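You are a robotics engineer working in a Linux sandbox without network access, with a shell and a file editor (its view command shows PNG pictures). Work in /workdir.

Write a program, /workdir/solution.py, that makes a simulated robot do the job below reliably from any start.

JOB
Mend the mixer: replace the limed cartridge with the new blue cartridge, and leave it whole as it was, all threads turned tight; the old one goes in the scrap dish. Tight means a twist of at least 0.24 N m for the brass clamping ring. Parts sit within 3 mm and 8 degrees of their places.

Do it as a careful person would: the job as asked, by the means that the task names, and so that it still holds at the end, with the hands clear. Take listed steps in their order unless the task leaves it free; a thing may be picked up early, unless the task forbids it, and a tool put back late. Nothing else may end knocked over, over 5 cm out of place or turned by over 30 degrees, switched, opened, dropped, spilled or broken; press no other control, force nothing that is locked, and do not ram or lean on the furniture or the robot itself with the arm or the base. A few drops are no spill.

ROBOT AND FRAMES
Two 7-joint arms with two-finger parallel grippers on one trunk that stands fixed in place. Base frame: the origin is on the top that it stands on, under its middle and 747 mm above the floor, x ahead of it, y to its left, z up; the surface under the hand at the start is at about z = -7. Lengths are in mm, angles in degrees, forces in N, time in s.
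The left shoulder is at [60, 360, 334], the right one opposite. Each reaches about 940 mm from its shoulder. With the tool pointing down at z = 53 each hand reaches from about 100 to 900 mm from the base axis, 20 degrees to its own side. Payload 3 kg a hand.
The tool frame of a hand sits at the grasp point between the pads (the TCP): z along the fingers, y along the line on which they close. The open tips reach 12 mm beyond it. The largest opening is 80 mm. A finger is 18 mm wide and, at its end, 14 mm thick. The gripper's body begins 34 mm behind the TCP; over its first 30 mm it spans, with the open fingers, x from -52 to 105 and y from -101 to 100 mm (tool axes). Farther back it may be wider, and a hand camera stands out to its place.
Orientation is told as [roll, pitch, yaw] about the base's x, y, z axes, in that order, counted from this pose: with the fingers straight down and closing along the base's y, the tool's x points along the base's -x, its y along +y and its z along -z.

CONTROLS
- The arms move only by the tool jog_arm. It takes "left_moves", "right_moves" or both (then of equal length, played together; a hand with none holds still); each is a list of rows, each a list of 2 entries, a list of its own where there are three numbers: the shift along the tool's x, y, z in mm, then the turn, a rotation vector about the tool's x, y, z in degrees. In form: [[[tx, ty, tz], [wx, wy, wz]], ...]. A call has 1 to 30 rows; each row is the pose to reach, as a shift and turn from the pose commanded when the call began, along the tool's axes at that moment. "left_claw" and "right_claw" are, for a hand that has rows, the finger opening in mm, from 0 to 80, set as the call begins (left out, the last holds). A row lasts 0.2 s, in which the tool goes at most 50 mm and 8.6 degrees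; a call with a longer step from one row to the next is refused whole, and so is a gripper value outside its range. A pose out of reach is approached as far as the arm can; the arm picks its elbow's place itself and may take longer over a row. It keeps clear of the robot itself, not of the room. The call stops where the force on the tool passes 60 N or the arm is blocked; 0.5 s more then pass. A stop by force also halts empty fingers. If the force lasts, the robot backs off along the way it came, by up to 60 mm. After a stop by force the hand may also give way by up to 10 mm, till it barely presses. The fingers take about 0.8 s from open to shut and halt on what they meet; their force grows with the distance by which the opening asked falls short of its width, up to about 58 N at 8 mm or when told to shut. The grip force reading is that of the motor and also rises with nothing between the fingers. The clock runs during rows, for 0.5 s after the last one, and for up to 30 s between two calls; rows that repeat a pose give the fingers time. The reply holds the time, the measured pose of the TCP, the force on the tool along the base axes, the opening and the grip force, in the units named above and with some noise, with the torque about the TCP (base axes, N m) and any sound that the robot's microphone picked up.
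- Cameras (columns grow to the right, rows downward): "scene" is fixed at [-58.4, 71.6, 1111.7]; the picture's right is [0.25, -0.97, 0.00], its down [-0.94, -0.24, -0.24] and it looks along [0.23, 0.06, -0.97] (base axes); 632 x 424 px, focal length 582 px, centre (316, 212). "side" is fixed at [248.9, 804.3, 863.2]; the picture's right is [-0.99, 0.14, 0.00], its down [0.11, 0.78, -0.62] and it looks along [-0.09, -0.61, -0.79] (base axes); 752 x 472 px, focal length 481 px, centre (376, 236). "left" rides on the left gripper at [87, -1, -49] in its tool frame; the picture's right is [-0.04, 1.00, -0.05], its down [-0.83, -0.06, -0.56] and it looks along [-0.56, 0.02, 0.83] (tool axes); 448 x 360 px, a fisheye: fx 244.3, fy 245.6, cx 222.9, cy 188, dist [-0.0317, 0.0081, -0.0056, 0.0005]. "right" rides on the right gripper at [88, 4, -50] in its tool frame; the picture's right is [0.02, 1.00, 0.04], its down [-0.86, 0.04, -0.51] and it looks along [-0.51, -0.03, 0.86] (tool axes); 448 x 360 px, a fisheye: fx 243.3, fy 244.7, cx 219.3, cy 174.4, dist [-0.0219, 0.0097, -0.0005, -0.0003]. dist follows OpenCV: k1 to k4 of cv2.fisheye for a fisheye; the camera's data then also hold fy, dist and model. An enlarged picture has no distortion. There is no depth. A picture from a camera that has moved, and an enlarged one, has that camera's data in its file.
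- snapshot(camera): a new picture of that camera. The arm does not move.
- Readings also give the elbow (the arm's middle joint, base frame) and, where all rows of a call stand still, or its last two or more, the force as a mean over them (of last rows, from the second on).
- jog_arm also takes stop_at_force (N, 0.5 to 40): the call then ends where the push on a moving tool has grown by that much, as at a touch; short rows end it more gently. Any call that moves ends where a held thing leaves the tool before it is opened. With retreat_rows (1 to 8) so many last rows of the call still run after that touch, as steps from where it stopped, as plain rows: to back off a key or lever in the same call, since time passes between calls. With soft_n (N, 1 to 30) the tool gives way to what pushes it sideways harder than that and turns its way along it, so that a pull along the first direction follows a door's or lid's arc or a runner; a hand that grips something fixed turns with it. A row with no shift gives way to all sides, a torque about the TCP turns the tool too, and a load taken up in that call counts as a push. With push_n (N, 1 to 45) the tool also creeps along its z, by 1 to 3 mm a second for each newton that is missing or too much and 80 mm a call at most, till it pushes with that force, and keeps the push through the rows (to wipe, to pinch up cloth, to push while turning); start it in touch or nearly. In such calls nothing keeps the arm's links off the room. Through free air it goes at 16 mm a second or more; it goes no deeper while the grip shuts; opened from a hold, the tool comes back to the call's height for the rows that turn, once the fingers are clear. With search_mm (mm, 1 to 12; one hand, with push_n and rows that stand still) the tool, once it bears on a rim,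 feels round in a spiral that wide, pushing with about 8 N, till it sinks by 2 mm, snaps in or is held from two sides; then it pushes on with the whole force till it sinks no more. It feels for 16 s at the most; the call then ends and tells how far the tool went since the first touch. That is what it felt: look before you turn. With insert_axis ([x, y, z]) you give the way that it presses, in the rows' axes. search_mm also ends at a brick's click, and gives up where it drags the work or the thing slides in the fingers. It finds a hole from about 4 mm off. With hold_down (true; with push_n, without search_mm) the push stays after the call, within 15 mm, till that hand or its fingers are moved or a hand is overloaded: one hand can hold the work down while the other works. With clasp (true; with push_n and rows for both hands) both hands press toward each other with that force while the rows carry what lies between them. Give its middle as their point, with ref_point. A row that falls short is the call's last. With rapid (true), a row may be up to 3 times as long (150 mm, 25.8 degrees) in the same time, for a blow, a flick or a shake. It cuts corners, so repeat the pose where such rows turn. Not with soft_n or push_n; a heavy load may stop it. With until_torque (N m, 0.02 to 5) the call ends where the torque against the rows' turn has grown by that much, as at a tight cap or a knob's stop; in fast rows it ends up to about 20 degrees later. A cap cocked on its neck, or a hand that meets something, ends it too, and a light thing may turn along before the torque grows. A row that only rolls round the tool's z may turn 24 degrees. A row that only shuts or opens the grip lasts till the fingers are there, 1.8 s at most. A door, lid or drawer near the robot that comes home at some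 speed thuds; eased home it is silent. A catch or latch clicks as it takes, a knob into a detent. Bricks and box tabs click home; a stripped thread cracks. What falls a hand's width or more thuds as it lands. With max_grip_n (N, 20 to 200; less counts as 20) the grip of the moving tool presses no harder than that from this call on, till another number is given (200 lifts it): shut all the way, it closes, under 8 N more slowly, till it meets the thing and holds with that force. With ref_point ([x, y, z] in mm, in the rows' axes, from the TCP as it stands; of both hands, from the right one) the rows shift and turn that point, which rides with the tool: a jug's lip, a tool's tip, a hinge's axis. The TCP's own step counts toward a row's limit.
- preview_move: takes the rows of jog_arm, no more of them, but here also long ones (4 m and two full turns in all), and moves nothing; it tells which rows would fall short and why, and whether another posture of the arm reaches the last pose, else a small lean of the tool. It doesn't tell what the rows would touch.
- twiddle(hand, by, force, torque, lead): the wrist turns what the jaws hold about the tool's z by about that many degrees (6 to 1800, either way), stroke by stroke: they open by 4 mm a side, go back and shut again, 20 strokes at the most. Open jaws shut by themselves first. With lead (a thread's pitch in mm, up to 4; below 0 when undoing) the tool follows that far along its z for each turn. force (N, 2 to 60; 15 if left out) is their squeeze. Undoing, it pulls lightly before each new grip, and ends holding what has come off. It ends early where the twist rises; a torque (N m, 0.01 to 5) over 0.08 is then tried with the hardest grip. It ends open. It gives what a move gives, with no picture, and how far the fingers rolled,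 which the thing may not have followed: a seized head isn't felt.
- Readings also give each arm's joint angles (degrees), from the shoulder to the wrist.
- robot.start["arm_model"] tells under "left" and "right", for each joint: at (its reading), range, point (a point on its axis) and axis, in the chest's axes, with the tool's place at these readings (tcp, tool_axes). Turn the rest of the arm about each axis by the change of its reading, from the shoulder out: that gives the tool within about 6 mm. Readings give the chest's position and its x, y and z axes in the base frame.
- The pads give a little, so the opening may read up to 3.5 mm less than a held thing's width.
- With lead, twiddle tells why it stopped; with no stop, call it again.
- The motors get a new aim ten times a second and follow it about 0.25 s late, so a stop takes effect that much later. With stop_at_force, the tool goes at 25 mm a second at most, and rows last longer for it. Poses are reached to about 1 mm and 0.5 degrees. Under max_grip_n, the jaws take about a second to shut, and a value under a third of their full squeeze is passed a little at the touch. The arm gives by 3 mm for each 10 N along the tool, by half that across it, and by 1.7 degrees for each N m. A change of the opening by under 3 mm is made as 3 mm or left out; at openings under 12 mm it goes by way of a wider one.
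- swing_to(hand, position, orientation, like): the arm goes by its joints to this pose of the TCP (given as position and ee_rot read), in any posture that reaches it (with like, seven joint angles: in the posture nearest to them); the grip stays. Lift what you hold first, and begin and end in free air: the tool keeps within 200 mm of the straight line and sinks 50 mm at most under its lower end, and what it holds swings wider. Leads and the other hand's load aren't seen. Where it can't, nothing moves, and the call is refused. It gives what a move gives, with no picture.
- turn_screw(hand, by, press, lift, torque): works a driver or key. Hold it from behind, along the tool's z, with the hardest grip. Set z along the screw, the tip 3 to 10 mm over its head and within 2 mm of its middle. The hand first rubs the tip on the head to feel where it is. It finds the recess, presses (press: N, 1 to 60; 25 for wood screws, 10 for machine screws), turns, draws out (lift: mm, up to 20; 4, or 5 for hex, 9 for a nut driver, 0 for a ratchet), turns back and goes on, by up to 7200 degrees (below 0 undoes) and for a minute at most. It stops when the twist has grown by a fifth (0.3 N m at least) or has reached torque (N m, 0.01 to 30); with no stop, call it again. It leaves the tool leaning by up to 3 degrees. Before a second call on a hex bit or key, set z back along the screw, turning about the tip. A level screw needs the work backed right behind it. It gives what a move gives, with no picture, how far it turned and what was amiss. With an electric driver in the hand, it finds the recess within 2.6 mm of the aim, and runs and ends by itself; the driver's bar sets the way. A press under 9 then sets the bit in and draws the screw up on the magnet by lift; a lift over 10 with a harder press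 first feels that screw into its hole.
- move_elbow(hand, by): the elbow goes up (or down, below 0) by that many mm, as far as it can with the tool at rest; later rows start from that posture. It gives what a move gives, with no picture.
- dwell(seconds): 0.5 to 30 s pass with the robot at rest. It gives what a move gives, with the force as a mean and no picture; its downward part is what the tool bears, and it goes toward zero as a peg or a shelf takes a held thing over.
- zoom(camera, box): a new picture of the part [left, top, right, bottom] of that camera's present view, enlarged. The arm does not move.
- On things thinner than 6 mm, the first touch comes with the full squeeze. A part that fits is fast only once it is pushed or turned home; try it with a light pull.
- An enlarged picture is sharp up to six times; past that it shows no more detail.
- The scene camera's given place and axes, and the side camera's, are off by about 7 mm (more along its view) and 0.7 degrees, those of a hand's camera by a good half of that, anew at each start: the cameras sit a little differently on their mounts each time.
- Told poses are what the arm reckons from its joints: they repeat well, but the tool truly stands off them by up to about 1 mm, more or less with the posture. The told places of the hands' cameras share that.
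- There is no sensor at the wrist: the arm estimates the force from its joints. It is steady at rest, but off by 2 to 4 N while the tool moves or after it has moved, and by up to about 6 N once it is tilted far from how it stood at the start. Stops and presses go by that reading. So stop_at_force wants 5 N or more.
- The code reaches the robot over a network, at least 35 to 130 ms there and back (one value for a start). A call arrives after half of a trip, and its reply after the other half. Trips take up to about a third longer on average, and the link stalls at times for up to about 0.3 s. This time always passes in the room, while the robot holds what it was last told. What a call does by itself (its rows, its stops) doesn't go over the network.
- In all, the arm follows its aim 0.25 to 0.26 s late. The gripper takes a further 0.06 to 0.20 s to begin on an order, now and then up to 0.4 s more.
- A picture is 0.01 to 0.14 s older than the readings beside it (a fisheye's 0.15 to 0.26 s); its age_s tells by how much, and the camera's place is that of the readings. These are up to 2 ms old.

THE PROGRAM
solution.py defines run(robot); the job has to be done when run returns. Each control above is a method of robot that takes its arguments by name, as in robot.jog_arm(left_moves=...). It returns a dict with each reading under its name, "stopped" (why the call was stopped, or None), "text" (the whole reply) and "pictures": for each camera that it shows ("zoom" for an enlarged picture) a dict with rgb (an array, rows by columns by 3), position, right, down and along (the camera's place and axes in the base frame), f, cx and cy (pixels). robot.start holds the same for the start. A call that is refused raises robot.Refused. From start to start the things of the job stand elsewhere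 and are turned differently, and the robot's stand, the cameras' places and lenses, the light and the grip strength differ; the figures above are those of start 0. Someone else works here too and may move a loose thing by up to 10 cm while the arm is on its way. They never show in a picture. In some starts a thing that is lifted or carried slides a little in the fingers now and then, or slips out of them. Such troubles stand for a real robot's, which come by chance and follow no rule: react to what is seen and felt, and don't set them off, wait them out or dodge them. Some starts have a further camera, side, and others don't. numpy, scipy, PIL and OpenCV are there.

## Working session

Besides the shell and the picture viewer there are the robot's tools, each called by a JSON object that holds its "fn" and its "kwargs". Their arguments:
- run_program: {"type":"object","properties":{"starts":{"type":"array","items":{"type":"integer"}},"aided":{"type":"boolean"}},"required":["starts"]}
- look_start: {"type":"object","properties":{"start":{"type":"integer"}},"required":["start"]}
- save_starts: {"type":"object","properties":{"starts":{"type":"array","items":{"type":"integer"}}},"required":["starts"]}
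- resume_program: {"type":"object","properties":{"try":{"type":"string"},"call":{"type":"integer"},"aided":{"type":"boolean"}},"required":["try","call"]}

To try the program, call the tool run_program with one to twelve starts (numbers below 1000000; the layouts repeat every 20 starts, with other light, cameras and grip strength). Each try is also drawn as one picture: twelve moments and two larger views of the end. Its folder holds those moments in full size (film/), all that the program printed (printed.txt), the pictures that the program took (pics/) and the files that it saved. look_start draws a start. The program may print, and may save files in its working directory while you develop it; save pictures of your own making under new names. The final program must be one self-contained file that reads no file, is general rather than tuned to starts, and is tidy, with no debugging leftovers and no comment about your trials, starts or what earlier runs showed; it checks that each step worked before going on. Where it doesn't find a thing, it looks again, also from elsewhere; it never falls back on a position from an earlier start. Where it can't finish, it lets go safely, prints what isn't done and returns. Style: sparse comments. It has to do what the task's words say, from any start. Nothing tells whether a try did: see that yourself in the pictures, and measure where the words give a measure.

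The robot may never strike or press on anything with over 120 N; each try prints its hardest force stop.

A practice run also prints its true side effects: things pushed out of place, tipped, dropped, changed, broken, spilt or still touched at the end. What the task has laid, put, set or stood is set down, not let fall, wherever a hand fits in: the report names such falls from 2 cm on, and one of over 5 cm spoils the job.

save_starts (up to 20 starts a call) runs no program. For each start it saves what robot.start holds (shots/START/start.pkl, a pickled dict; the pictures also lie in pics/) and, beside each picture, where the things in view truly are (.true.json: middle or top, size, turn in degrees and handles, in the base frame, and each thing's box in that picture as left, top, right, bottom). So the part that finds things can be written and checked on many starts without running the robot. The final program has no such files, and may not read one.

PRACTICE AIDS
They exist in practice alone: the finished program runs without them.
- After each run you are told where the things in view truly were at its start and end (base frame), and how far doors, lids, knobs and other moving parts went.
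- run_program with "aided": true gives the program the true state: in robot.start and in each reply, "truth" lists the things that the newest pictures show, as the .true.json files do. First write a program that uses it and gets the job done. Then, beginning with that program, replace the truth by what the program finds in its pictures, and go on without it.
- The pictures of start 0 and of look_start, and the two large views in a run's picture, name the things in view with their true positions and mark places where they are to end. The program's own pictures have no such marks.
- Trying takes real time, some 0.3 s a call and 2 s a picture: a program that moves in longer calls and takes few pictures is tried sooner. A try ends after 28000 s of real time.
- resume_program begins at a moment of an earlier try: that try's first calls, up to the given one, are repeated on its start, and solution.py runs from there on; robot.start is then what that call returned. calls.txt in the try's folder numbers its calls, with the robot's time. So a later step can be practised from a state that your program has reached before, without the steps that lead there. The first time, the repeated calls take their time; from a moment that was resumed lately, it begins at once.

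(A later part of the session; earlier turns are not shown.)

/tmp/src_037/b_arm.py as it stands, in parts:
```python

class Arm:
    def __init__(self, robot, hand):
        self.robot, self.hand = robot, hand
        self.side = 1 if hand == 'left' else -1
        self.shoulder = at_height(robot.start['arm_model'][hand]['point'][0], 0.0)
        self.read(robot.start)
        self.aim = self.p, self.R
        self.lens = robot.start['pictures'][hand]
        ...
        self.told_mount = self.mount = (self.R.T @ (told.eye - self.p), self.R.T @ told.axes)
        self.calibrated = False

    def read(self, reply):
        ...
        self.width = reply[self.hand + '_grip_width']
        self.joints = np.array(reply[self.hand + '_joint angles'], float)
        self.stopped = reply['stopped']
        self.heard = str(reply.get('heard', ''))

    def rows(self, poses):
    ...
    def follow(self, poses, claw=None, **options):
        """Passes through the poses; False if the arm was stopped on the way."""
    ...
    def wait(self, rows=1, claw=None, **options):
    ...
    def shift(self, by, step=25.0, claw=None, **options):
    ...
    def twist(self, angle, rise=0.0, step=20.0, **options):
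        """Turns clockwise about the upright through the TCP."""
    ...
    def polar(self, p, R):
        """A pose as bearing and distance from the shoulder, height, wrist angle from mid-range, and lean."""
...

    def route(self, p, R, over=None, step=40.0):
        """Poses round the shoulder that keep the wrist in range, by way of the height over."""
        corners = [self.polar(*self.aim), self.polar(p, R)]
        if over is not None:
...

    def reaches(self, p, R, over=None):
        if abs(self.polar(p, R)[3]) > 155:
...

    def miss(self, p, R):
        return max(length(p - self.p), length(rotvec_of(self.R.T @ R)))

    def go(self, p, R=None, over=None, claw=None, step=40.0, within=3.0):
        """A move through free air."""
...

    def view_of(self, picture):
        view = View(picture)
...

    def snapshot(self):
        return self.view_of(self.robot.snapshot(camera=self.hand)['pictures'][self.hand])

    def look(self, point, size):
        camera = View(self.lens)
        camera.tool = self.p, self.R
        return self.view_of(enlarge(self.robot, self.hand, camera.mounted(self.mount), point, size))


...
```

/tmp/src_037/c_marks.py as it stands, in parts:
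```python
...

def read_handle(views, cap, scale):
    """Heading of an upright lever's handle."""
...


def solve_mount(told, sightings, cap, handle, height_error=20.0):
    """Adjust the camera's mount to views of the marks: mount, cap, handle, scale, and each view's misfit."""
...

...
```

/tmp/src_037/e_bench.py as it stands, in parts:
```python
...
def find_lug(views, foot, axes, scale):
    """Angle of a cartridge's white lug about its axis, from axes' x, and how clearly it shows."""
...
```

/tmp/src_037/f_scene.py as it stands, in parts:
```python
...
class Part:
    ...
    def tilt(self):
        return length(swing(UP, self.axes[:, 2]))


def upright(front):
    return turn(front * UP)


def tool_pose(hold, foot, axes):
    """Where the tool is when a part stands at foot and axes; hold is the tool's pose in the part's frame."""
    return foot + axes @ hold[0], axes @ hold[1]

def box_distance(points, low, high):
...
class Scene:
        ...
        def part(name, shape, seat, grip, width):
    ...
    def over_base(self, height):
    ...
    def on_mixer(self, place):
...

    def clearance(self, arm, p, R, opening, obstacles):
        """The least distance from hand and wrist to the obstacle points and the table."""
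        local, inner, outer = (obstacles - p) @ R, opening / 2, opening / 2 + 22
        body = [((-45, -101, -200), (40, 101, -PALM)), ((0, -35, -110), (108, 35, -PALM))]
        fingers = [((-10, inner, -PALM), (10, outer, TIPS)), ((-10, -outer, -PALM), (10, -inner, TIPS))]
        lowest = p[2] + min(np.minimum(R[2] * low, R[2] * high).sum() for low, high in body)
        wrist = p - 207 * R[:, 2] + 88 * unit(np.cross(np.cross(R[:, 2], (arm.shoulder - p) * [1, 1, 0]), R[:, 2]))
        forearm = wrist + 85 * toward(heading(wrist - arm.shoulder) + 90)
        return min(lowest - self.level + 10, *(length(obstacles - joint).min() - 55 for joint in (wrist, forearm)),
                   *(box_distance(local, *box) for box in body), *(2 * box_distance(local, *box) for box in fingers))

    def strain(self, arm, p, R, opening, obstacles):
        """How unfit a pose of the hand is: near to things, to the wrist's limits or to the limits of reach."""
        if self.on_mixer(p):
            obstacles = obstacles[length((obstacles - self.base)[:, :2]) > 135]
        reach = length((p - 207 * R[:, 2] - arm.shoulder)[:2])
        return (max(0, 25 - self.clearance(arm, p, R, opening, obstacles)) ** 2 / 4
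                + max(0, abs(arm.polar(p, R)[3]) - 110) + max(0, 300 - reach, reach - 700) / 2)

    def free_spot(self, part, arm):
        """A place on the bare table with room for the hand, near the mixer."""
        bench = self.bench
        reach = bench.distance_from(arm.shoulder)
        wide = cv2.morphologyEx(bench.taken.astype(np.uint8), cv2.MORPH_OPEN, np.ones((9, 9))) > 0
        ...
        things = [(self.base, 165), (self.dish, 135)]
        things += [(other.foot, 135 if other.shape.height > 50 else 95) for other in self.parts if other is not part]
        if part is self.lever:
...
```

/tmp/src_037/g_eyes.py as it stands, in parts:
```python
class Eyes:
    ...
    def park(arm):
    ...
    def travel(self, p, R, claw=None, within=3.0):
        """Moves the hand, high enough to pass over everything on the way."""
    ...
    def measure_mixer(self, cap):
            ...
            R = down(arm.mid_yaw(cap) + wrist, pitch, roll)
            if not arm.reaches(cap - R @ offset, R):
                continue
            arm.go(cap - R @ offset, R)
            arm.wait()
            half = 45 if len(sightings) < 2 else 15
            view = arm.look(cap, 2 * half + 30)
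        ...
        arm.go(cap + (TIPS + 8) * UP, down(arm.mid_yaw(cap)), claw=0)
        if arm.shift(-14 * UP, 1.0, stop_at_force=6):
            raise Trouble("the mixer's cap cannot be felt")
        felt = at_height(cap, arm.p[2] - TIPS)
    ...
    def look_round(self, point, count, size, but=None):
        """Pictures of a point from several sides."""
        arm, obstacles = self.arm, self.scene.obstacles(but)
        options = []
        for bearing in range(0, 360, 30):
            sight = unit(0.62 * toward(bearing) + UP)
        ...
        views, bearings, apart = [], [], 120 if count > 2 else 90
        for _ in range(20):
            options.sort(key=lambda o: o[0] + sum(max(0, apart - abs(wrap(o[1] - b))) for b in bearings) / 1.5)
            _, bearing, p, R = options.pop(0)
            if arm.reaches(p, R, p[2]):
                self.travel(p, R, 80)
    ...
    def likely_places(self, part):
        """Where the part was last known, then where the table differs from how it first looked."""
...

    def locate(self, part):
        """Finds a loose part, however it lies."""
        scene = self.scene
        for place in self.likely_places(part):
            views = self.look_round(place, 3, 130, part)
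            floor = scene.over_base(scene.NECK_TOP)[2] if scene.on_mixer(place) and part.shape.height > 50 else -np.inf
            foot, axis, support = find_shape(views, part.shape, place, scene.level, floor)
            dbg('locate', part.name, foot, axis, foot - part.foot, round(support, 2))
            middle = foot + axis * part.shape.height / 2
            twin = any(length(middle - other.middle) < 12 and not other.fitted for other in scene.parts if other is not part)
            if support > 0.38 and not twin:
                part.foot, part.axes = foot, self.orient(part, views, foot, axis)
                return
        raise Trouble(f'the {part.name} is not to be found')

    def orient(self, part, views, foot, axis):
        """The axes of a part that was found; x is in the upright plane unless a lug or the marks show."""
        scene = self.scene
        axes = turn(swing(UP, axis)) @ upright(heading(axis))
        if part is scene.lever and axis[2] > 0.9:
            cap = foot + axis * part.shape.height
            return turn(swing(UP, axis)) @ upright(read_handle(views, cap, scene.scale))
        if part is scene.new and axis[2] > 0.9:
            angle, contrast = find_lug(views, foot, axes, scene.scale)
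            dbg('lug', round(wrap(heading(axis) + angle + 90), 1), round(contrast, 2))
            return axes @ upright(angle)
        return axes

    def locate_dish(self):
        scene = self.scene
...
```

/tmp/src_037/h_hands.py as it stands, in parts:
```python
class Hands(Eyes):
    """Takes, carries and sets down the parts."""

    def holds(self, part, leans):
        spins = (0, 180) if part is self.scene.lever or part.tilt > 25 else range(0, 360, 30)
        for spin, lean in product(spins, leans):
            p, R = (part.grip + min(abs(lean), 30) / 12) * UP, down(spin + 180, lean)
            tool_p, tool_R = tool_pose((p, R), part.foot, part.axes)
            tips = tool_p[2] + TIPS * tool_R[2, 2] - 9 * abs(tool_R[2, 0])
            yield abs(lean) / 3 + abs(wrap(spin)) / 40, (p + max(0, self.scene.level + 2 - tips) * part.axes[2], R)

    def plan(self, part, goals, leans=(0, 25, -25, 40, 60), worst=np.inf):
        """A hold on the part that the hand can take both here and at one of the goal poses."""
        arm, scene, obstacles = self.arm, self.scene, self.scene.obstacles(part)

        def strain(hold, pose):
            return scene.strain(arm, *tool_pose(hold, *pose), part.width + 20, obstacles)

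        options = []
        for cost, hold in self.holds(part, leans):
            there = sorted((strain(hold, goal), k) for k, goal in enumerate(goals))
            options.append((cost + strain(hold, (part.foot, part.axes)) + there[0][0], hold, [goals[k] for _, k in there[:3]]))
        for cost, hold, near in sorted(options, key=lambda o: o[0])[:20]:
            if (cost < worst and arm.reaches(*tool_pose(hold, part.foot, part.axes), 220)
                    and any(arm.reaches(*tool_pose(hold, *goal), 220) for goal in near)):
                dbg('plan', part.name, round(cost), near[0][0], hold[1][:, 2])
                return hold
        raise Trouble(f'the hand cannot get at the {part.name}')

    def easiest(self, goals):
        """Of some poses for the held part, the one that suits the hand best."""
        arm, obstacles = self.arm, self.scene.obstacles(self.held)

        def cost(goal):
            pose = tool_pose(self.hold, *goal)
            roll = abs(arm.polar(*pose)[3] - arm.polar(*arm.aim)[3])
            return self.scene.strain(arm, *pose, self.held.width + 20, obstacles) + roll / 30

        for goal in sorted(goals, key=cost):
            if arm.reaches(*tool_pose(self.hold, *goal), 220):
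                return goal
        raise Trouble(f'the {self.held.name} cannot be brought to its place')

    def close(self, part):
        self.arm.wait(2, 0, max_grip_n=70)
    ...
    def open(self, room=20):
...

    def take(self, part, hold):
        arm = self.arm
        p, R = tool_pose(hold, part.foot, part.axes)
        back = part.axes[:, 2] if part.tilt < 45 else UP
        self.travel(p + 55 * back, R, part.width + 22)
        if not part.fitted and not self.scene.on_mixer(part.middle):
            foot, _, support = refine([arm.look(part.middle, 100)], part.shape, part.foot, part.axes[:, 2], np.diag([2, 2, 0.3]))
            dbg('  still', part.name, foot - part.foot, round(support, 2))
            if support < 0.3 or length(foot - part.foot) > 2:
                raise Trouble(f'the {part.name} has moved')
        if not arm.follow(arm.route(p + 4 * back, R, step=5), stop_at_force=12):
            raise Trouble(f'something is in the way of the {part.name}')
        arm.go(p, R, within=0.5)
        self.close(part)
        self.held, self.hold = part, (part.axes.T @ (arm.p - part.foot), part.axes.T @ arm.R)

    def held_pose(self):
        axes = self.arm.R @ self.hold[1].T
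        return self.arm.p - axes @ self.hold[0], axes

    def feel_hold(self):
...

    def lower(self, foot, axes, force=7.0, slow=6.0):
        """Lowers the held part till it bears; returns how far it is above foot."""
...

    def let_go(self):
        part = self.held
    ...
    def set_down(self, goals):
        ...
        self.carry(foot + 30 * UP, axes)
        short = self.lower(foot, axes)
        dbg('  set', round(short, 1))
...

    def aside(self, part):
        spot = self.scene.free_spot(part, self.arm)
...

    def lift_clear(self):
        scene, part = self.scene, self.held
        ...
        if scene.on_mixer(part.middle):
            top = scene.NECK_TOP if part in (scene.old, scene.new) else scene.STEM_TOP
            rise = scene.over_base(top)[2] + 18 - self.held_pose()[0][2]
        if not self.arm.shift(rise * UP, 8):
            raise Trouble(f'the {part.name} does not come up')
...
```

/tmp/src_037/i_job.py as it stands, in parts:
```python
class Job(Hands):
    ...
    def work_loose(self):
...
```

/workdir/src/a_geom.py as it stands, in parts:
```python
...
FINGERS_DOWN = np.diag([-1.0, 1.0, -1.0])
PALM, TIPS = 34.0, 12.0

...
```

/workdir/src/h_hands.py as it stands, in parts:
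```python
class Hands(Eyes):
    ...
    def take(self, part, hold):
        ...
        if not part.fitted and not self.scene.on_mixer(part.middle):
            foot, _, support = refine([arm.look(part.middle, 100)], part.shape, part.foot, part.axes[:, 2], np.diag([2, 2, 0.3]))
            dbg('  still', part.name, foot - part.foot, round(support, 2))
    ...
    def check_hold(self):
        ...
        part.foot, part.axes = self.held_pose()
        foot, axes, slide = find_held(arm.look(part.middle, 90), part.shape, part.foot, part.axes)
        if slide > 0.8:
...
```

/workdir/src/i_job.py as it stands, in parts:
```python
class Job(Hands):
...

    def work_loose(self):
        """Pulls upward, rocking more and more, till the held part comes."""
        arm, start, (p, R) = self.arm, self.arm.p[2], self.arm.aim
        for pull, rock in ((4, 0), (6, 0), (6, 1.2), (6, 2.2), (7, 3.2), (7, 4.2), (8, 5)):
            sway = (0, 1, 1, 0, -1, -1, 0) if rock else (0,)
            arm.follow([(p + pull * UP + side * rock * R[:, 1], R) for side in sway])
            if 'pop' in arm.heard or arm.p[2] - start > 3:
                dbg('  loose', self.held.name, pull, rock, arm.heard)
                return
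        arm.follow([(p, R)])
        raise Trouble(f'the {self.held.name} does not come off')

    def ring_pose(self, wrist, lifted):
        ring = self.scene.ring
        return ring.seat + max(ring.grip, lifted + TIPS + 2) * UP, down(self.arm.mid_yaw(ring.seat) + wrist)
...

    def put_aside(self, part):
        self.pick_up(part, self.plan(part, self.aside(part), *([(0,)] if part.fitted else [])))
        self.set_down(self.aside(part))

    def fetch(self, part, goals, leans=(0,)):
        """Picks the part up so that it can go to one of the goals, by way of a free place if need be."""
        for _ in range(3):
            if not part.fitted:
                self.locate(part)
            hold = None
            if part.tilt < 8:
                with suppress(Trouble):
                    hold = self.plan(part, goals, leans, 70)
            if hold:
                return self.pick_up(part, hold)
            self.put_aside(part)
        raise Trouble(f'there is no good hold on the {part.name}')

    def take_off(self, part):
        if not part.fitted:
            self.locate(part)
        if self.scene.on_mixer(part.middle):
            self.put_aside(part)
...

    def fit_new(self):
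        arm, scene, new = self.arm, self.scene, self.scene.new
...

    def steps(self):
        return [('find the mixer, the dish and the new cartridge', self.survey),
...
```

```bash
cd /workdir && sh rep.sh 'plan (limed|blue)' 037 | cut -c1-330; python3 - <<'E'
import re
def sub(f,a,b,n=1):
    s=open(f).read(); assert a in s,(f,a); open(f,'w').write(s.replace(a,b) if n==0 else s.replace(a,b,n))
f='src/b_arm.py'
sub(f,"        self.joints = np.array(reply[self.hand + '_joint angles'], float)\n","        self.torque = reply[self.hand + '_wrist_torque'][2]\n        self.elbow = np.array(reply[self.hand + '_elbow'], float)\n")
sub(f,"    def view_of(self, picture):",'''    def relax(self):
        """Brings the elbow upright again if it has wandered to one side."""
        out = unit((self.p - WRIST * self.R[:, 2] - self.shoulder) * [1, 1, 0])
        if abs(np.cross(out, self.elbow - self.shoulder)[2]) > 70:
            self.shift(max(0, 360 - self.p[2]) * UP, 35)
            with suppress(self.robot.Refused):
                self.read(self.robot.swing_to(hand=self.hand, position=[380, 100 * self.side, 380], orientation=[0, 0, -84 * self.side],
                                              like=[-39 * self.side, -25, 0, 137, 0, 70, 45 * self.side]))
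            self.aim = self.p, self.R

    def view_of(self, picture):''')
sub(f,"    def snapshot(self):\n","    def snapshot(self):\n        time.sleep(self.SETTLING)\n")
sub(f,"    def look(self, point, size):\n","    def look(self, point, size):\n        time.sleep(self.SETTLING)\n")
sub(f,"class Arm:\n","class Arm:\n    SETTLING = 0.4\n\n")
sub('src/a_geom.py',"PALM, TIPS = 34.0, 12.0","WRIST, PALM, TIPS = 207.0, 34.0, 12.0")
sub('src/f_scene.py',"207 *","WRIST *",0)
sub('src/f_scene.py',"HUB","LEVER")
s=open('src/c_marks.py').read(); i=s.index('def read_handle'); j=s.index('def solve_mount'); open('src/c_marks.py','w').write(s[:i]+s[j:])
f='src/g_eyes.py'
sub(f,"            arm.wait()\n            half","            half")
s=open(f).read(); i=s.index('    def locate(self'); j=s.index('    def locate_dish')
s=s[:i]+'''    def locate(self, part):
        """Finds a loose part, however it lies."""
        scene = self.scene
        for k, place in enumerate(self.likely_places(part)):
            views = self.look_round(place, 3, 130, part)
            floor = scene.over_base(scene.NECK_TOP)[2] if scene.on_mixer(place) and part.shape.height > 50 else -np.inf
            foot, axes, support = find_shape(views, part.shape, place, scene.level, floor)
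            dbg('locate', part.name, foot, axes[:, 2], foot - part.foot, round(support, 2))
            middle = foot + axes[:, 2] * part.shape.height / 2
            twin = any(length(middle - other.middle) < 12 and not other.fitted for other in scene.parts if other is not part)
            if support > (0.4 if k else 0.36) and not twin:
                part.foot, part.axes = foot, self.orient(part, views, foot, axes)
                return
        raise Trouble(f'the {part.name} is not to be found')

    def orient(self, part, views, foot, axes):
        """Turns a found part's x to its lug; where it has no handle or lug to go by, into the upright plane."""
        scene, axis = self.scene, axes[:, 2]
        if part is scene.lever:
            return axes
        axes = turn(swing(UP, axis)) @ upright(heading(axis))
        if part is scene.new and axis[2] > 0.9:
            angle, contrast = find_lug(views, foot, axes, scene.scale)
            dbg('lug', round(wrap(heading(axis) + angle + 90), 1), round(contrast, 2))
            return axes @ upright(angle)
        return axes

'''+s[j:]
open(f,'w').write(s)
f='src/h_hands.py'
sub(f,"part.foot, part.axes[:, 2], np.diag([2, 2, 0.3]))","part.foot, part.axes, np.diag([2, 2, 0.3]), UP)")
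sub(f,"foot, axes, slide = find_held","(foot, axes, _), slide = find_held")
sub(f,"> 0.8","> 1.15",0)
E
cat > e.py <<'E'
def dev_run(robot):
    job=Job(robot); arm=job.arm
    job.park(job.helper)
    P=np.array([450.,-230,150])
    def touch(R,claw):
        arm.go(P,R,claw=claw)
        ok=arm.follow(arm.route(at_height(P,-30),R,step=5),stop_at_force=6)
        z=arm.p[2]; arm.go(P,R); return round(z,1)
    arm.go(at_height(P,300),down(0)); print(robot.start['right_elbow'])
    z0=touch(down(110),30)-12; print('table',z0)
    for lean in (40,50,60,70,80,90,-20,-30,-40,-50):
        for yaw in (110,160,0,60):
            R=down(yaw,lean)
            if arm.reaches(at_height(P,0),R,150):
                print(lean,yaw,round(touch(R,30)-z0,1),arm.reply['right_joint angles']); break
        else: print(lean,'unreachable')
        arm.relax(); print('   ',arm.p,arm.reply['right_joint angles'])
E
sh b.sh e.py
```

```text
== 037_start34: plan limed cartridge 10 [136.5 -27. -2.1] [-0.2 -0.4 -0.9]|plan blue cartridge 24 [248.7 158.4 73.1] [ 0. 0. -1.]|
== 037_start35: plan limed cartridge 13 [ 124.7 -186. 0.1] [ 0.6 -0. -0.8]|plan blue cartridge 165 [360. -85. -3.9] [-0.4 -0.2 -0.9]|plan blue cartridge 135 [360. -85. -3.9] [ 0.4 0.2 -0.9]|plan blue cartridge 1 [302.8 142.5 76.4] [ 0. 0. -1.]|
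== 037_start36: plan limed cartridge 26 [114. -97.5 1. ] [ 0. 0. -1.]|plan limed cartridge 85 [112.5 -97.5 1. ] [ 0.6 -0. -0.8]|plan blue cartridge 10 [455. 45. -3.] [ 0.2 0.4 -0.9]|plan blue cartridge 2 [293.7 3.6 80.1] [ 0. 0. -1.]|
== 037_start37: plan limed cartridge 8 [ 225.6 -146.9 3.9] [ 0.4 -0. -0.9]|plan blue cartridge 2 [250.1 28.5 75.4] [ 0. 0. -1.]|
== 037_start38: plan limed cartridge 8 [ 206.6 -133.2 2. ] [ 0.4 -0. -0.9]|plan limed cartridge 8 [ 206.6 -133.2 2. ] [ 0.4 -0. -0.9]|plan blue cartridge 56 [ 440. -120. -2.] [-0.2 0.4 -0.9]|plan blue cartridge 4 [234.2 78.6 81.1] [ 0. 0. -1.]|
== 037_start39: plan limed cartridge 0 [ 408.6 -186.1 -1.7] [ 0. 0. -1.]|plan blue cartridge 23 [ 295. -115. -5.7] [-0.3 0.6 -0.8]|plan blue cartridge 1 [309.3 47.2 78.4] [ 0. 0. -1.]|
== 037_start40: plan limed cartridge 43 [ 75.8 -138.8 -3.2] [ 0.9 -0. -0.5]|plan blue cartridge 66 [199.2 76.9 79.1] [ 0. 0. -1.]|
== 037_start41: plan limed cartridge 13 [ 150. -196.5 -2.1] [ 0.6 -0. -0.8]|plan blue cartridge 12 [ 305. -100. -6.1] [ 0.4 -0.2 -0.9]|plan blue cartridge 1 [260.1 151.7 69.9] [ 0. 0. -1.]|
```

{"fn": "run_program", "kwargs": {"starts": [20], "aided": true}}

```text
start 20: the program ran to its end; ended at 107 s after 45 calls; force stops 0; side effects: none; picture: runs/038_start20/film.png
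truly, at the start (base frame, mm): blue cartridge middle [252.0, 161.0, 33.0], turned -74.0 degrees; chrome shroud middle [199.0, 77.0, 119.0], turned -77.0 degrees; mixer lever middle [165.0, 69.0, 153.0], turned -77.0 degrees; scrap dish top [76.0, -139.0, -3.0], turned 12.0 degrees; basin mixer leaflet middle [474.0, 401.0, 122.0], turned -86.0 degrees
truly, at the end (base frame, mm): blue cartridge middle [252.0, 161.0, 33.0], turned -74.0 degrees; chrome shroud middle [199.0, 77.0, 119.0], turned -77.0 degrees; mixer lever middle [165.0, 69.0, 153.0], turned -77.0 degrees; scrap dish top [76.0, -139.0, -3.0], turned 12.0 degrees; red scrap dish middle [76.0, -139.0, 4.0], turned 12.0 degrees; basin mixer leaflet middle [474.0, 401.0, 122.0], turned -86.0 degrees
[152.9, -319.1, 644.1]
table -7.3
40 110 14.9 [31.2, 3.2, -0.2, 146.9, -52.5, 53.0, -37.9]
    [ 449.1 -230.2  149.7] [31.2, 3.2, -0.2, 146.9, -52.5, 53.0, -37.9]
50 110 14.6 [32.8, 7.1, 2.3, 144.2, -57.2, 62.3, -31.7]
    [ 450.4 -231.3  149.7] [32.8, 7.1, 2.3, 144.2, -57.2, 62.3, -31.7]
60 110 86.0 [35.2, 11.9, 3.9, 141.0, -59.9, 72.3, -26.6]
    [ 450.1 -229.8  150.2] [35.2, 11.9, 3.9, 141.0, -59.9, 72.3, -26.6]
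70 110 32.9 [38.1, 17.4, 4.6, 138.0, -62.6, 82.1, -22.2]
    [ 449.6 -229.9  149.9] [38.1, 17.4, 4.6, 138.0, -62.6, 82.1, -22.2]
80 110 43.2 [40.9, 23.2, 4.3, 134.6, -64.0, 91.3, -19.3]
    [ 449.6 -229.3  150.4] [40.9, 23.2, 4.3, 134.6, -64.0, 91.3, -19.3]
90 110 51.9 [43.9, 29.5, 3.2, 131.3, -65.3, 100.1, -16.7]
    [ 449.9 -230.1  150.2] [43.9, 29.5, 3.2, 131.3, -65.3, 100.1, -16.7]
-20 110 14.4 [24.4, -1.4, -10.3, 151.3, 33.8, 37.0, -124.4]
    [ 449.3 -230.3  149.9] [24.4, -1.4, -10.3, 151.3, 33.8, 37.0, -124.4]
-30 110 14.9 [22.3, 0.9, -12.2, 148.5, 44.1, 45.5, -135.5]
    [ 449.8 -230.6  149.8] [22.3, 0.9, -12.2, 148.5, 44.1, 45.5, -135.5]
-40 110 23.4 [19.6, 4.2, -13.8, 145.4, 50.7, 55.4, -143.2]
    [ 450.6 -229.9  150.5] [19.6, 4.2, -13.8, 145.4, 50.7, 55.4, -143.2]
-50 110 40.9 [16.1, 8.5, -14.8, 142.3, 55.6, 65.7, -149.7]
    [ 450.5 -230.9  150.1] [16.1, 8.5, -14.8, 142.3, 55.6, 65.7, -149.7]
calls 45 time 106.7
```

```bash
cd /workdir && cat > sub.py <<'E'
def sub(f,a,b,n=1):
    f='/workdir/src/'+f; s=open(f).read(); assert a in s,(f,a); open(f,'w').write(s.replace(a,b) if n==0 else s.replace(a,b,n))
def cut(f,a,b,new):
    f='/workdir/src/'+f; s=open(f).read(); i=s.index(a); j=s.index(b,i) if b else len(s); open(f,'w').write(s[:i]+new+s[j:])
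E
python3 - <<'E'
from sub import *
f='b_arm.py'
sub(f,"def route(self, p, R, over=None, step=40.0):","def route(self, p, R, over=None, step=40.0, start=None):")
sub(f,"corners = [self.polar(*self.aim), self.polar(p, R)]","corners = [self.polar(*(start or self.aim)), self.polar(p, R)]")
cut(f,"    def reaches(","    def miss(",'''    def reaches(self, *stops, over=220):
        if any(abs(self.polar(*stop)[3]) > 155 for stop in stops):
            return False
        legs = [self.route(*stop, over, start=start) for start, stop in zip((self.aim, *stops), stops)]
        poses = [pose for leg in legs for pose in leg[::-int(np.ceil(len(leg) / 15))][::-1]]
        try:
            return 'fall short' not in self.robot.preview_move(**self.rows(poses))['text']
        except self.robot.Refused:
            return False

    def touches(self, p, R, force, step):
        """Moves on till something stops the hand twice in the same place."""
        for k in range(5):
            before = self.p
            if self.follow(self.route(p, R, step=step), stop_at_force=force):
                return False
            if k and length(self.p - before) < 0.8 or 'left the tool' in self.stopped:
                break
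            step = min(step, 2.0)
        return True

''')
sub(f,"self.heard = str(reply.get('heard', ''))","self.heard += str(reply.get('heard', ''))")
sub(f,"        self.read(robot.start)\n","        self.heard = ''\n        self.read(robot.start)\n")
sub(f,"        self.calibrated = False\n","")
f='f_scene.py'
cut(f,"    def clearance(","    def free_spot(",'''    def clearance(self, arm, p, R, opening, obstacles):
        """The least distance from hand and wrist to the obstacle points; the fingers need half of it."""
        local, inner, outer = (obstacles - p) @ R, opening / 2, opening / 2 + 22
        body = [((-40, -101, -200), (40, 101, -PALM)), ((-52, -35, -110), (108, 35, -44))]
        fingers = [((-10, inner, -PALM), (10, outer, TIPS)), ((-10, -outer, -PALM), (10, -inner, TIPS))]
        wrist = p - WRIST * R[:, 2] + 88 * unit(np.cross(np.cross(R[:, 2], (arm.shoulder - p) * [1, 1, 0]), R[:, 2]))
        forearm = wrist + 85 * toward(heading(wrist - arm.shoulder) + 90)
        return min(*(length(obstacles - joint).min() - 55 for joint in (wrist, forearm)), wrist[2] - self.level - 70,
                   *(box_distance(local, *box) for box in body), *(2 * box_distance(local, *box) for box in fingers))

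    def strain(self, arm, p, R, opening, obstacles):
        """How unfit a pose of the hand is: near to things, to the table, to the wrist's limits or to those of reach."""
        if self.on_mixer(p):
            obstacles = obstacles[length((obstacles - self.base)[:, :2]) > 135]
        headroom = p[2] + (HAND_CORNERS @ R[2]).min() - self.level
        room = headroom > 3 and self.clearance(arm, p, R, opening, obstacles)
        if room < 2:
            return np.inf
        reach = length((p - WRIST * R[:, 2] - arm.shoulder)[:2])
        return (max(0, 25 - room) ** 2 / 4 + 2 * max(0, 12 - headroom)
                + max(0, abs(arm.polar(p, R)[3]) - 110) + max(0, 300 - reach, reach - 700) / 2)

''')
sub('a_geom.py',"WRIST, PALM, TIPS = 207.0, 34.0, 12.0\n","""WRIST, PALM, TIPS = 207.0, 34.0, 12.0
HAND_CORNERS = np.array([(x, side * y, z) for side in (1, -1)
                         for x, y, z in ((-52, 20, -47), (-18, 101, -36), (18, 101, -36), (94, 25, -48), (108, 25, -70))])
""")
f='g_eyes.py'
sub(f,"if not arm.reaches(cap - R @ offset, R):","if not arm.reaches((cap - R @ offset, R), over=None):")
sub(f,"""        if arm.shift(-14 * UP, 1.0, stop_at_force=6):
""","""        if not arm.touches(cap + (TIPS - 8) * UP, arm.aim[1], 6, 1.0):
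""")
sub(f,"""        options = []
        for bearing in range(0, 360, 30):""","""        arm.relax()
        options = []
        for bearing in range(0, 360, 30):""")
sub(f,"        for _ in range(20):\n            options.sort","        for tries in range(1, 30):\n            options.sort")
sub(f,"""            _, bearing, p, R = options.pop(0)
            if arm.reaches(p, R, p[2]):""","""            cost, bearing, p, R = options.pop(0)
            if tries % 7 == 0:
                arm.relax()
            if cost < np.inf and arm.reaches((p, R), over=p[2]):""")
f='h_hands.py'
cut(f,"    def holds(","    def close(",'''    def holds(self, part, leans):
        """Ways to grip a part across its axis, each with a cost; lean is the fingers' angle to that axis."""
        spins, grip = (0, 180) if part.tilt > 25 else range(0, 360, 30), part.grip
        if part is self.scene.lever:
            spins = (90, 270) if part.fallen else (0, 180)
        if part.fallen and not part.slender:
            grip = 1.5
        for spin, lean in product(spins, leans):
            p, R = (grip + min(abs(lean), 30) / 12) * UP, down(spin + 180, lean)
            tool_p, tool_R = tool_pose((p, R), part.foot, part.axes)
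            tips = tool_p[2] + TIPS * tool_R[2, 2] - 9 * abs(tool_R[2, 0]) - (part.width / 2 + 22) * abs(tool_R[2, 1])
            yield abs(lean) / 3 + abs(wrap(spin)) / 40, (p + max(0, self.scene.level + 2 - tips) * part.axes[2], R)

    def plan(self, part, goals, leans=(0, 25, -25, 40, 60), worst=np.inf):
        """A hold on the part that the hand can take both here and at one of the goal poses, or None."""
        arm, scene, obstacles = self.arm, self.scene, self.scene.obstacles(part)

        def strain(pose):
            return scene.strain(arm, *pose, part.width + 20, obstacles)

        options = []
        for cost, hold in self.holds(part, leans):
            here = tool_pose(hold, part.foot, part.axes)
            cost += strain(here)
            if cost < worst:
                for there in sorted((tool_pose(hold, *goal) for goal in goals), key=strain)[:2]:
                    options.append((cost + strain(there), hold, here, there))
        arm.relax()
        for cost, hold, here, there in sorted(options, key=lambda option: option[0])[:30]:
            if cost < worst and arm.reaches(*((p - 10 * UP, R) for p, R in (here, there))):
                dbg('plan', part.name, round(cost), there[0], hold[1][:, 2])
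                return hold
        return None

    def easiest(self, goals):
        """Of some poses for the held part, the one that suits the hand best."""
        arm, obstacles = self.arm, self.scene.obstacles(self.held)

        def cost(goal):
            pose = tool_pose(self.hold, *goal)
            roll = abs(arm.polar(*pose)[3] - arm.polar(*arm.aim)[3])
            return self.scene.strain(arm, pose[0] + 3 * UP, pose[1], self.held.width + 20, obstacles) + roll / 30

        for _ in range(2):
            for goal in sorted(goals, key=cost)[:10]:
                if cost(goal) < np.inf and arm.reaches(tool_pose(self.hold, *goal)):
                    return goal
            arm.relax()
        raise Trouble(f'the {self.held.name} cannot be brought to its place')

''')
cut(f,"    def take(","    def held_pose(",'''    def take(self, part, hold):
        arm = self.arm
        if hold is None:
            raise Trouble(f'the hand cannot get at the {part.name}')
        p, R = tool_pose(hold, part.foot, part.axes)
        back = UP if part.fallen else part.axes[:, 2]
        self.travel(p + 55 * back, R, part.width + 22)
        if not self.scene.on_mixer(part.middle):
            fit = refine([arm.look(part.middle, 100)], part.shape, part.foot, part.axes, np.diag([2, 2, 0.3]), UP)
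            dbg('  still', part.name, fit.foot - part.foot, round(fit.support, 2))
            if fit.support < 0.3 or length(fit.foot - part.foot) > 2.5:
                raise Trouble(f'the {part.name} has moved')
        if arm.touches(p + 4 * back, R, 12, 5):
            raise Trouble(f'something is in the way of the {part.name}')
        arm.go(p, R, within=0.8)
        self.close(part)
        part.foot = part.foot + (arm.p - part.foot) @ arm.R[:, 1] * arm.R[:, 1]
        self.held, self.hold = part, (part.axes.T @ (arm.p - part.foot), part.axes.T @ arm.R)

''')
cut(f,"    def lower(","    def let_go(",'''    def lower(self, height, force=7.0):
        """Lowers the held part till it bears; returns how far its foot is then above that height."""
        arm, (p, R) = self.arm, self.arm.aim
        p = at_height(p, height + arm.p[2] - self.held_pose()[0][2])
        if arm.p[2] < p[2] + 12 or not arm.touches(p + 9 * UP, R, force + 3, 5):
            arm.touches(p - (4 + 0.4 * force) * UP, R, force, 1.2)
        self.feel_hold()
        return arm.p[2] - p[2]

''')
sub(f,"short = self.lower(foot, axes)","short = self.lower(foot[2])")
cut(f,"    def aside(","    def lift_clear(",'''    def aside(self, part, tilt=0):
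        """Poses at a free place on the table."""
        scene = self.scene
        spot, lever = scene.free_spot(part, self.arm), part is scene.lever
        fronts = [scene.front] if lever and not part.fallen else range(0, 360, 30)
        tips = [turn(angle * toward(0 if lever else 90)) for angle in {tilt, -tilt}]
        return [(spot - part.shape.lowest(tip) * UP, upright(front) @ tip) for front in fronts for tip in tips]

''')
sub('f_scene.py','''        return length(swing(UP, self.axes[:, 2]))
''','''        return length(swing(UP, self.axes[:, 2]))

    @property
    def fallen(self):
        return self.tilt > 45

    @property
    def slender(self):
        return self.shape.height > 2 * self.shape.radius
''')
sub('g_eyes.py',"part.shape.height > 50","part.slender")
sub('f_scene.py',"other.shape.height > 50","other.slender")
sub(f,"if part in (scene.old, scene.new) else","if part.slender else")
f='i_job.py'
cut(f,"    def work_loose(","    def ring_pose(",'''    def work_loose(self):
        """Pulls upward, rocking more and more, till the held part comes."""
        arm, start, (p, R) = self.arm, self.arm.p[2], self.arm.aim
        arm.heard = ''
        for pull, rock in ((4, 0), (6, 0), (6, 1.2), (7, 2.2), (7, 3.2), (9, 3.2), (9, 4.2), (11, 5), (13, 5)):
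            sway = (0, 1, 1, 0, -1, -1, 0) if rock else (0,)
            arm.follow([(at_height(p, arm.p[2] + pull) + side * rock * R[:, 1], R) for side in sway])
            if 'pop' in arm.heard or arm.p[2] - start > 3:
                dbg('  loose', self.held.name, pull, rock, arm.heard)
                return
        arm.follow([(at_height(p, arm.p[2]), R)])
        raise Trouble(f'the {self.held.name} does not come off')

''')
cut(f,"    def put_aside(","    def take_off(",'''    def put_aside(self, part):
        """Stands the part on a free place; one that has fallen over is turned up as far as the hand can lean."""
        leans = range(-177, 180, 3) if part.fallen else (0,) if part.fitted else (0, 25, -25, 40, 60)
        for tilt in (0, 20, 80, 90, 100) if part.fallen else (0,):
            goals = self.aside(part, tilt)
            hold = self.plan(part, goals, leans)
            if hold:
                break
        self.pick_up(part, hold)
        self.set_down(goals)

    def fetch(self, part, goals):
        """Picks the part up square, so that it can go to one of the goals; by way of a free place if need be."""
        for _ in range(5):
            self.locate(part)
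            hold = part.tilt < 8 and self.plan(part, goals, (0,), 70)
            if hold:
                return self.pick_up(part, hold)
            self.put_aside(part)
        raise Trouble(f'there is no good hold on the {part.name}')

''')
cut(f,"    def fit_new(","    def steps(",'''    def put_on(self, part, fronts, proud, force=7.0):
        """Fetches the part and lowers it into place, feeling for the way in, till it is at most so proud of its seat."""
        arm, scene = self.arm, self.scene
        goals = [(part.seat, upright(front)) for front in fronts]
        self.fetch(part, goals)
        axes = self.ring_pose(90, 0)[1] @ self.hold[1].T if part is scene.ring else self.easiest(goals)[1]
        self.carry(self.entry(part), upright(heading(axes[:, 0])), 0.5)
        arm.heard = ''
        for k in range(4):
            short = self.lower(part.seat[2], force)
            dbg('  on', part.name, round(short, 1), arm.heard, self.held_pose()[0] - part.seat)
            if short < proud:
                return short
            arm.wait(2, push_n=10, search_mm=4)
            dbg('  search', arm.reply['text'][:400].replace('\\n', ' '))
        raise Trouble(f'the {part.name} does not go on')

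    def fit_new(self):
        new = self.scene.new
        self.put_on(new, [self.scene.front], 2.5, 15)
        self.let_go()
        new.fitted = True

    def fit_ring(self):
        arm, ring, lead = self.arm, self.scene.ring, self.HALF_PITCH * self.scene.scale
        lifted = self.put_on(ring, range(0, 360, 30), 11)
        for strokes in range(12):
            if not arm.twist(180, -lead, 12, until_torque=self.TIGHT):
                break
            lifted = max(0, lifted - lead)
            self.regrip_ring(90, lifted)
        else:
            raise Trouble('the ring does not get tight')
        dbg('  tight', strokes, round(90 - arm.polar(*arm.aim)[3]), arm.stopped)
        for k in range(9):
            tq = []
            for _ in range(5):
                arm.wait(2)
                tq.append(arm.torque)
            dbg('  tq', k, round(np.mean(tq), 2), round(np.std(tq), 2), arm.reply['right_ee_rot'][2], arm.width)
            arm.twist(1.5, 0, 1.5) if k < 7 else self.open() if k == 7 else 0
        self.held = ring
        self.let_go()
        ring.foot, ring.fitted = ring.seat, True

    def press_on(self, part, fronts, opening):
        """Sets a push fit on, and presses it with the fingertips till it snaps in."""
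        arm = self.arm
        self.put_on(part, fronts, 4)
        self.let_go()
        if 'snap' not in arm.heard:
            top, R = part.seat + (part.shape.height + TIPS) * UP, down(heading(-arm.R[:, 0]))
            inward = unit((arm.shoulder - top) * [1, 1, 0])
            arm.go(top + 30 * UP, R, claw=opening)
            arm.go(top + 9 * UP)
            arm.touches(top - 6 * UP, R, 6, 1.5)
            for _ in range(12):
                if 'snap' in arm.heard or arm.force[2] > 48:
                    break
                arm.shift(2 * (0.17 * inward - UP), 1)
            dbg('  press', arm.heard, arm.force, arm.p - top)
            arm.shift(70 * UP)
        if 'snap' not in arm.heard:
            raise Trouble(f'the {part.name} does not snap in')
        part.foot, part.fitted = part.seat, True

''')
f='h_hands.py'
cut(f,"    def lift_clear(","        if not self.arm.shift(rise",'''    def entry(self, part):
        """Where the part's foot is just clear of the mixer."""
        scene = self.scene
        return scene.over_base(scene.NECK_TOP if part.slender else scene.STEM_TOP) + 16 * UP

    def lift_clear(self):
        part = self.held
        part.fitted = False
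        rise = (self.entry(part) - self.held_pose()[0])[2] if self.scene.on_mixer(part.middle) else 20
''')
E
cat > e.py <<'E'
def dev_run(robot):
    old=Hands.carry
    def carry(self,foot,axes,within=3.0):
        if within<1:
            foot=foot+2.3*self.arm.R[:,0]*[1,1,0]
            if self.held.slender: axes=turn(10*UP)@axes
        old(self,foot,axes,within)
    Hands.carry=carry
    _job(robot)
_job=run
E
sh b.sh e.py
```

```text
(no output)
```

{"fn": "run_program", "kwargs": {"starts": [41,38], "aided": true}}

```text
start 41: the program ran to its end; ended at 787 s after 471 calls; force stops 0; side effects: none; picture: runs/039_start41/film.png
truly, at the start (base frame, mm): blue cartridge middle [325.0, 117.0, 29.0], turned -107.0 degrees; chrome shroud middle [260.0, 152.0, 105.0], turned -80.0 degrees; mixer lever middle [230.0, 147.0, 135.0], turned -80.0 degrees; scrap dish top [151.0, -195.0, -2.0], turned -88.0 degrees; basin mixer leaflet middle [580.0, 387.0, 126.0], turned -78.0 degrees
truly, at the end (base frame, mm): blue cartridge middle [259.0, 151.0, 105.0], turned -86.0 degrees; brass clamping ring middle [414.0, 96.0, 1.0], turned -151.0 degrees; chrome shroud middle [355.0, -20.0, 6.0], turned -90.0 degrees; mixer lever middle [230.0, -20.0, 7.0], turned -80.0 degrees; limed cartridge middle [150.0, -197.0, 33.0], turned -59.0 degrees; scrap dish top [151.0, -195.0, -2.0], turned -88.0 degrees; basin mixer leaflet middle [580.0, 387.0, 126.0], turned -78.0 degrees
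! screw the clamping ring tight: the ring does not get tight
! screw the clamping ring tight: the ring does not get tight
! screw the clamping ring tight: the hand cannot get at the ring
! screw the clamping ring tight: the hand cannot get at the ring
TROUBLE Not done: screw the clamping ring tight
calls 471 time 786.5

start 38: the program ran to its end; ended at 1073 s after 691 calls; force stops 0; side effects: none; picture: runs/039_start38/film.png
truly, at the start (base frame, mm): blue cartridge middle [315.0, 83.0, 35.0], turned 138.0 degrees; chrome shroud middle [234.0, 79.0, 119.0], turned -80.0 degrees; mixer lever middle [201.0, 73.0, 152.0], turned -80.0 degrees; scrap dish top [208.0, -132.0, 1.0], turned -31.0 degrees; basin mixer leaflet middle [460.0, 337.0, 137.0], turned -77.0 degrees
truly, at the end (base frame, mm): blue cartridge middle [232.0, 78.0, 119.0], turned -77.0 degrees; chrome shroud middle [234.0, 79.0, 119.0], turned -66.0 degrees; mixer lever middle [201.0, 72.0, 152.0], turned -79.0 degrees; limed cartridge middle [208.0, -132.0, 39.0], turned -91.0 degrees; scrap dish top [208.0, -132.0, 1.0], turned -31.0 degrees; basin mixer leaflet middle [460.0, 337.0, 137.0], turned -77.0 degrees
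! put in the blue cartridge: the right hand was stopped in row 4 (right hand): the held thing left the tool; the commanded pose is now the measured one
! put in the blue cartridge: the right hand was stopped in row 1 (right hand): the held thing left the tool; the commanded pose is now the measured one
! put in the blue cartridge: the blue cartridge does not go on
! screw the clamping ring tight: the ring does not get tight
DONE
calls 691 time 1072.7
```

```bash
cd /workdir && for s in 41 38; do echo == $s; grep -E "^#### +(on|search|!|tight|tq|press|locate (blue|ring)|plan (blue|ring)|lug|set)" runs/039_start$s/log.txt | sed -E 's/time_s.*//' | cut -c6-260 | tr -s ' '; done
```

```text
== 41
 set 0.7
 set 0.1
plan ring 0 [440. 40. 8.6] [ 0. 0. -1.]
 set 0.5
 set 0.4
locate blue cartridge [326.5 116.6 -5.2] [0. 0. 1.] [-0.5 2.6 0.6] 0.55
lug -103.6 0.49
plan blue cartridge 12 [ 290. -105. 53.3] [ 0.4 -0.2 -0.9]
 set 0.4
locate blue cartridge [ 290.1 -105.3 -4.9] [0. 0. 1.] [-0.4 -0.3 0.5] 0.55
lug -120.8 0.5
plan blue cartridge 1 [260. 151.7 127.1] [ 0. 0. -1.]
 on blue cartridge 6.6 [-0.6 -0. 6.6]
 search 
 on blue cartridge -0.3 [-0.3 -0. -0.3]
locate ring [440.5 40.5 -5. ] [0. 0. 1.] [-0.1 0. 0.4] 0.54
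plan ring 0 [260. 151.7 110.1] [ 0. 0. -1.]
 on ring 9.4 [ 2.3 -0. 9.4]
! screw the clamping ring tight: the ring does not get tight
locate ring [259.8 151.9 98.7] [ 0. -0. 1.] [-0.2 0.2 -6.9] 0.54
plan ring 0 [260. 151.7 110.1] [ 0. 0. -1.]
 on ring 10.0 [ 2.3 1.2 10. ]
! screw the clamping ring tight: the ring does not get tight
 set 9.3
locate ring [414. 96.2 -4.7] [0. 0. 1.] [-0.7 1.5 1.2] 0.55
! screw the clamping ring tight: the hand cannot get at the ring
locate ring [414.2 96. -4.9] [0. 0. 1.] [ 0.2 -0.2 -0.2] 0.58
! screw the clamping ring tight: the hand cannot get at the ring
== 38
 set -0.4
 set 0.3
plan ring 0 [460. -20. 14.3] [ 0. 0. -1.]
 set -1.3
 set 0.9
locate blue cartridge [313.8 82.2 -2.4] [0. 0. 1.] [ 4.8 4.2 -0.1] 0.61
lug 137.8 0.56
plan blue cartridge 42 [ 440. -115. 60.9] [-0.2 0.4 -0.9]
! put in the blue cartridge: the right hand was stopped in row 4 (right hand): the held thing left the tool; the commanded pose is now the measured one
locate blue cartridge [319.3 15.2 10.7] [ 0.2 1. -0. ] [-20.4 -40.2 13. ] 0.3
locate blue cartridge [328.2 54.3 10.3] [-0.2 -1. -0. ] [-11.6 -1.1 12.6] 0.54
plan blue cartridge 77 [ 502. -115. 25.] [ 1. -0. -0.2]
! put in the blue cartridge: the right hand was stopped in row 1 (right hand): the held thing left the tool; the commanded pose is now the measured one
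locate blue cartridge [328.2 54.3 9.8] [-0.2 -1. 0. ] [10.7 46.5 12.1] 0.52
plan blue cartridge 75 [ 443. -116.7 61.3] [ 1. -0. -0.3]
 set 0.3
locate blue cartridge [ 440.4 -115.3 -2.5] [0. 0. 1.] [ 0.5 -0.4 -0.4] 0.57
lug 76.7 0.34
plan blue cartridge 10 [234.4 78.7 142. ] [ 0. 0. -1.]
 on blue cartridge 6.9 [1. 1.5 6.9]
 search 
 on blue cartridge 6.9 [0.4 1.2 6.9]
 search 
 on blue cartridge 7.3 [-1.2 -0.5 7.3]
 search 
 on blue cartridge 6.6 [-0.2 0.1 6.6]
 search 
! put in the blue cartridge: the blue cartridge does not go on
 set -1.1
locate blue cartridge [ 440.6 -115.5 -2.3] [0. 0. 1.] [ 0.2 -0.5 1.1] 0.62
lug -86.3 0.69
plan blue cartridge 0 [234.4 78.7 142. ] [ 0. 0. -1.]
 on blue cartridge 7.4 [-0.3 0.8 7.4]
 search 
 on blue cartridge 6.5 [-0.1 0.8 6.5]
 search 
 on blue cartridge 0.2 [0.6 0.9 0.2]
locate ring [459.7 -20. -3.3] [0. 0. 1.] [-0. -0.2 0.4] 0.63
plan ring 0 [234.4 78.7 125.6] [ 0. 0. -1.]
 on ring 9.7 [2.5 0.8 9.7]
! screw the clamping ring tight: the ring does not get tight
 set 5.8
locate ring [461. -19.1 -3.1] [0. 0. 1.] [ 0.4 -0.1 -6.6] 0.6
plan ring 0 [234.4 78.7 125.6] [ 0. 0. -1.]
 on ring 9.5 [2.4 0.7 9.5]
 tight 9 90 stopped in row 9 (right hand): the torque grew by the amount asked; the commanded pose is now the measured one
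 tq 0 0.01 0.02 113.0 42.7
 tq 1 0.04 0.01 111.7 42.7
 tq 2 0.28 0.03 110.7 42.7
 tq 3 0.48 0.02 109.7 42.7
 tq 4 0.4 0.02 108.2 42.8
 tq 5 0.48 0.03 106.7 42.8
 tq 6 0.54 0.04 105.0 42.8
 tq 7 0.5 0.03 103.5 42.8
 tq 8 -0.16 0.01 102.5 62.8
 on shroud 4.9 [1.5 0.3 4.9]
 search 
 on shroud 0.3 snap [0.1 0.2 0.3]
 on lever 1.7 [-0.5 0.1 1.7]
 press snap [-5. -3.8 46. ] [-1.9 -0.1 0.6]
```

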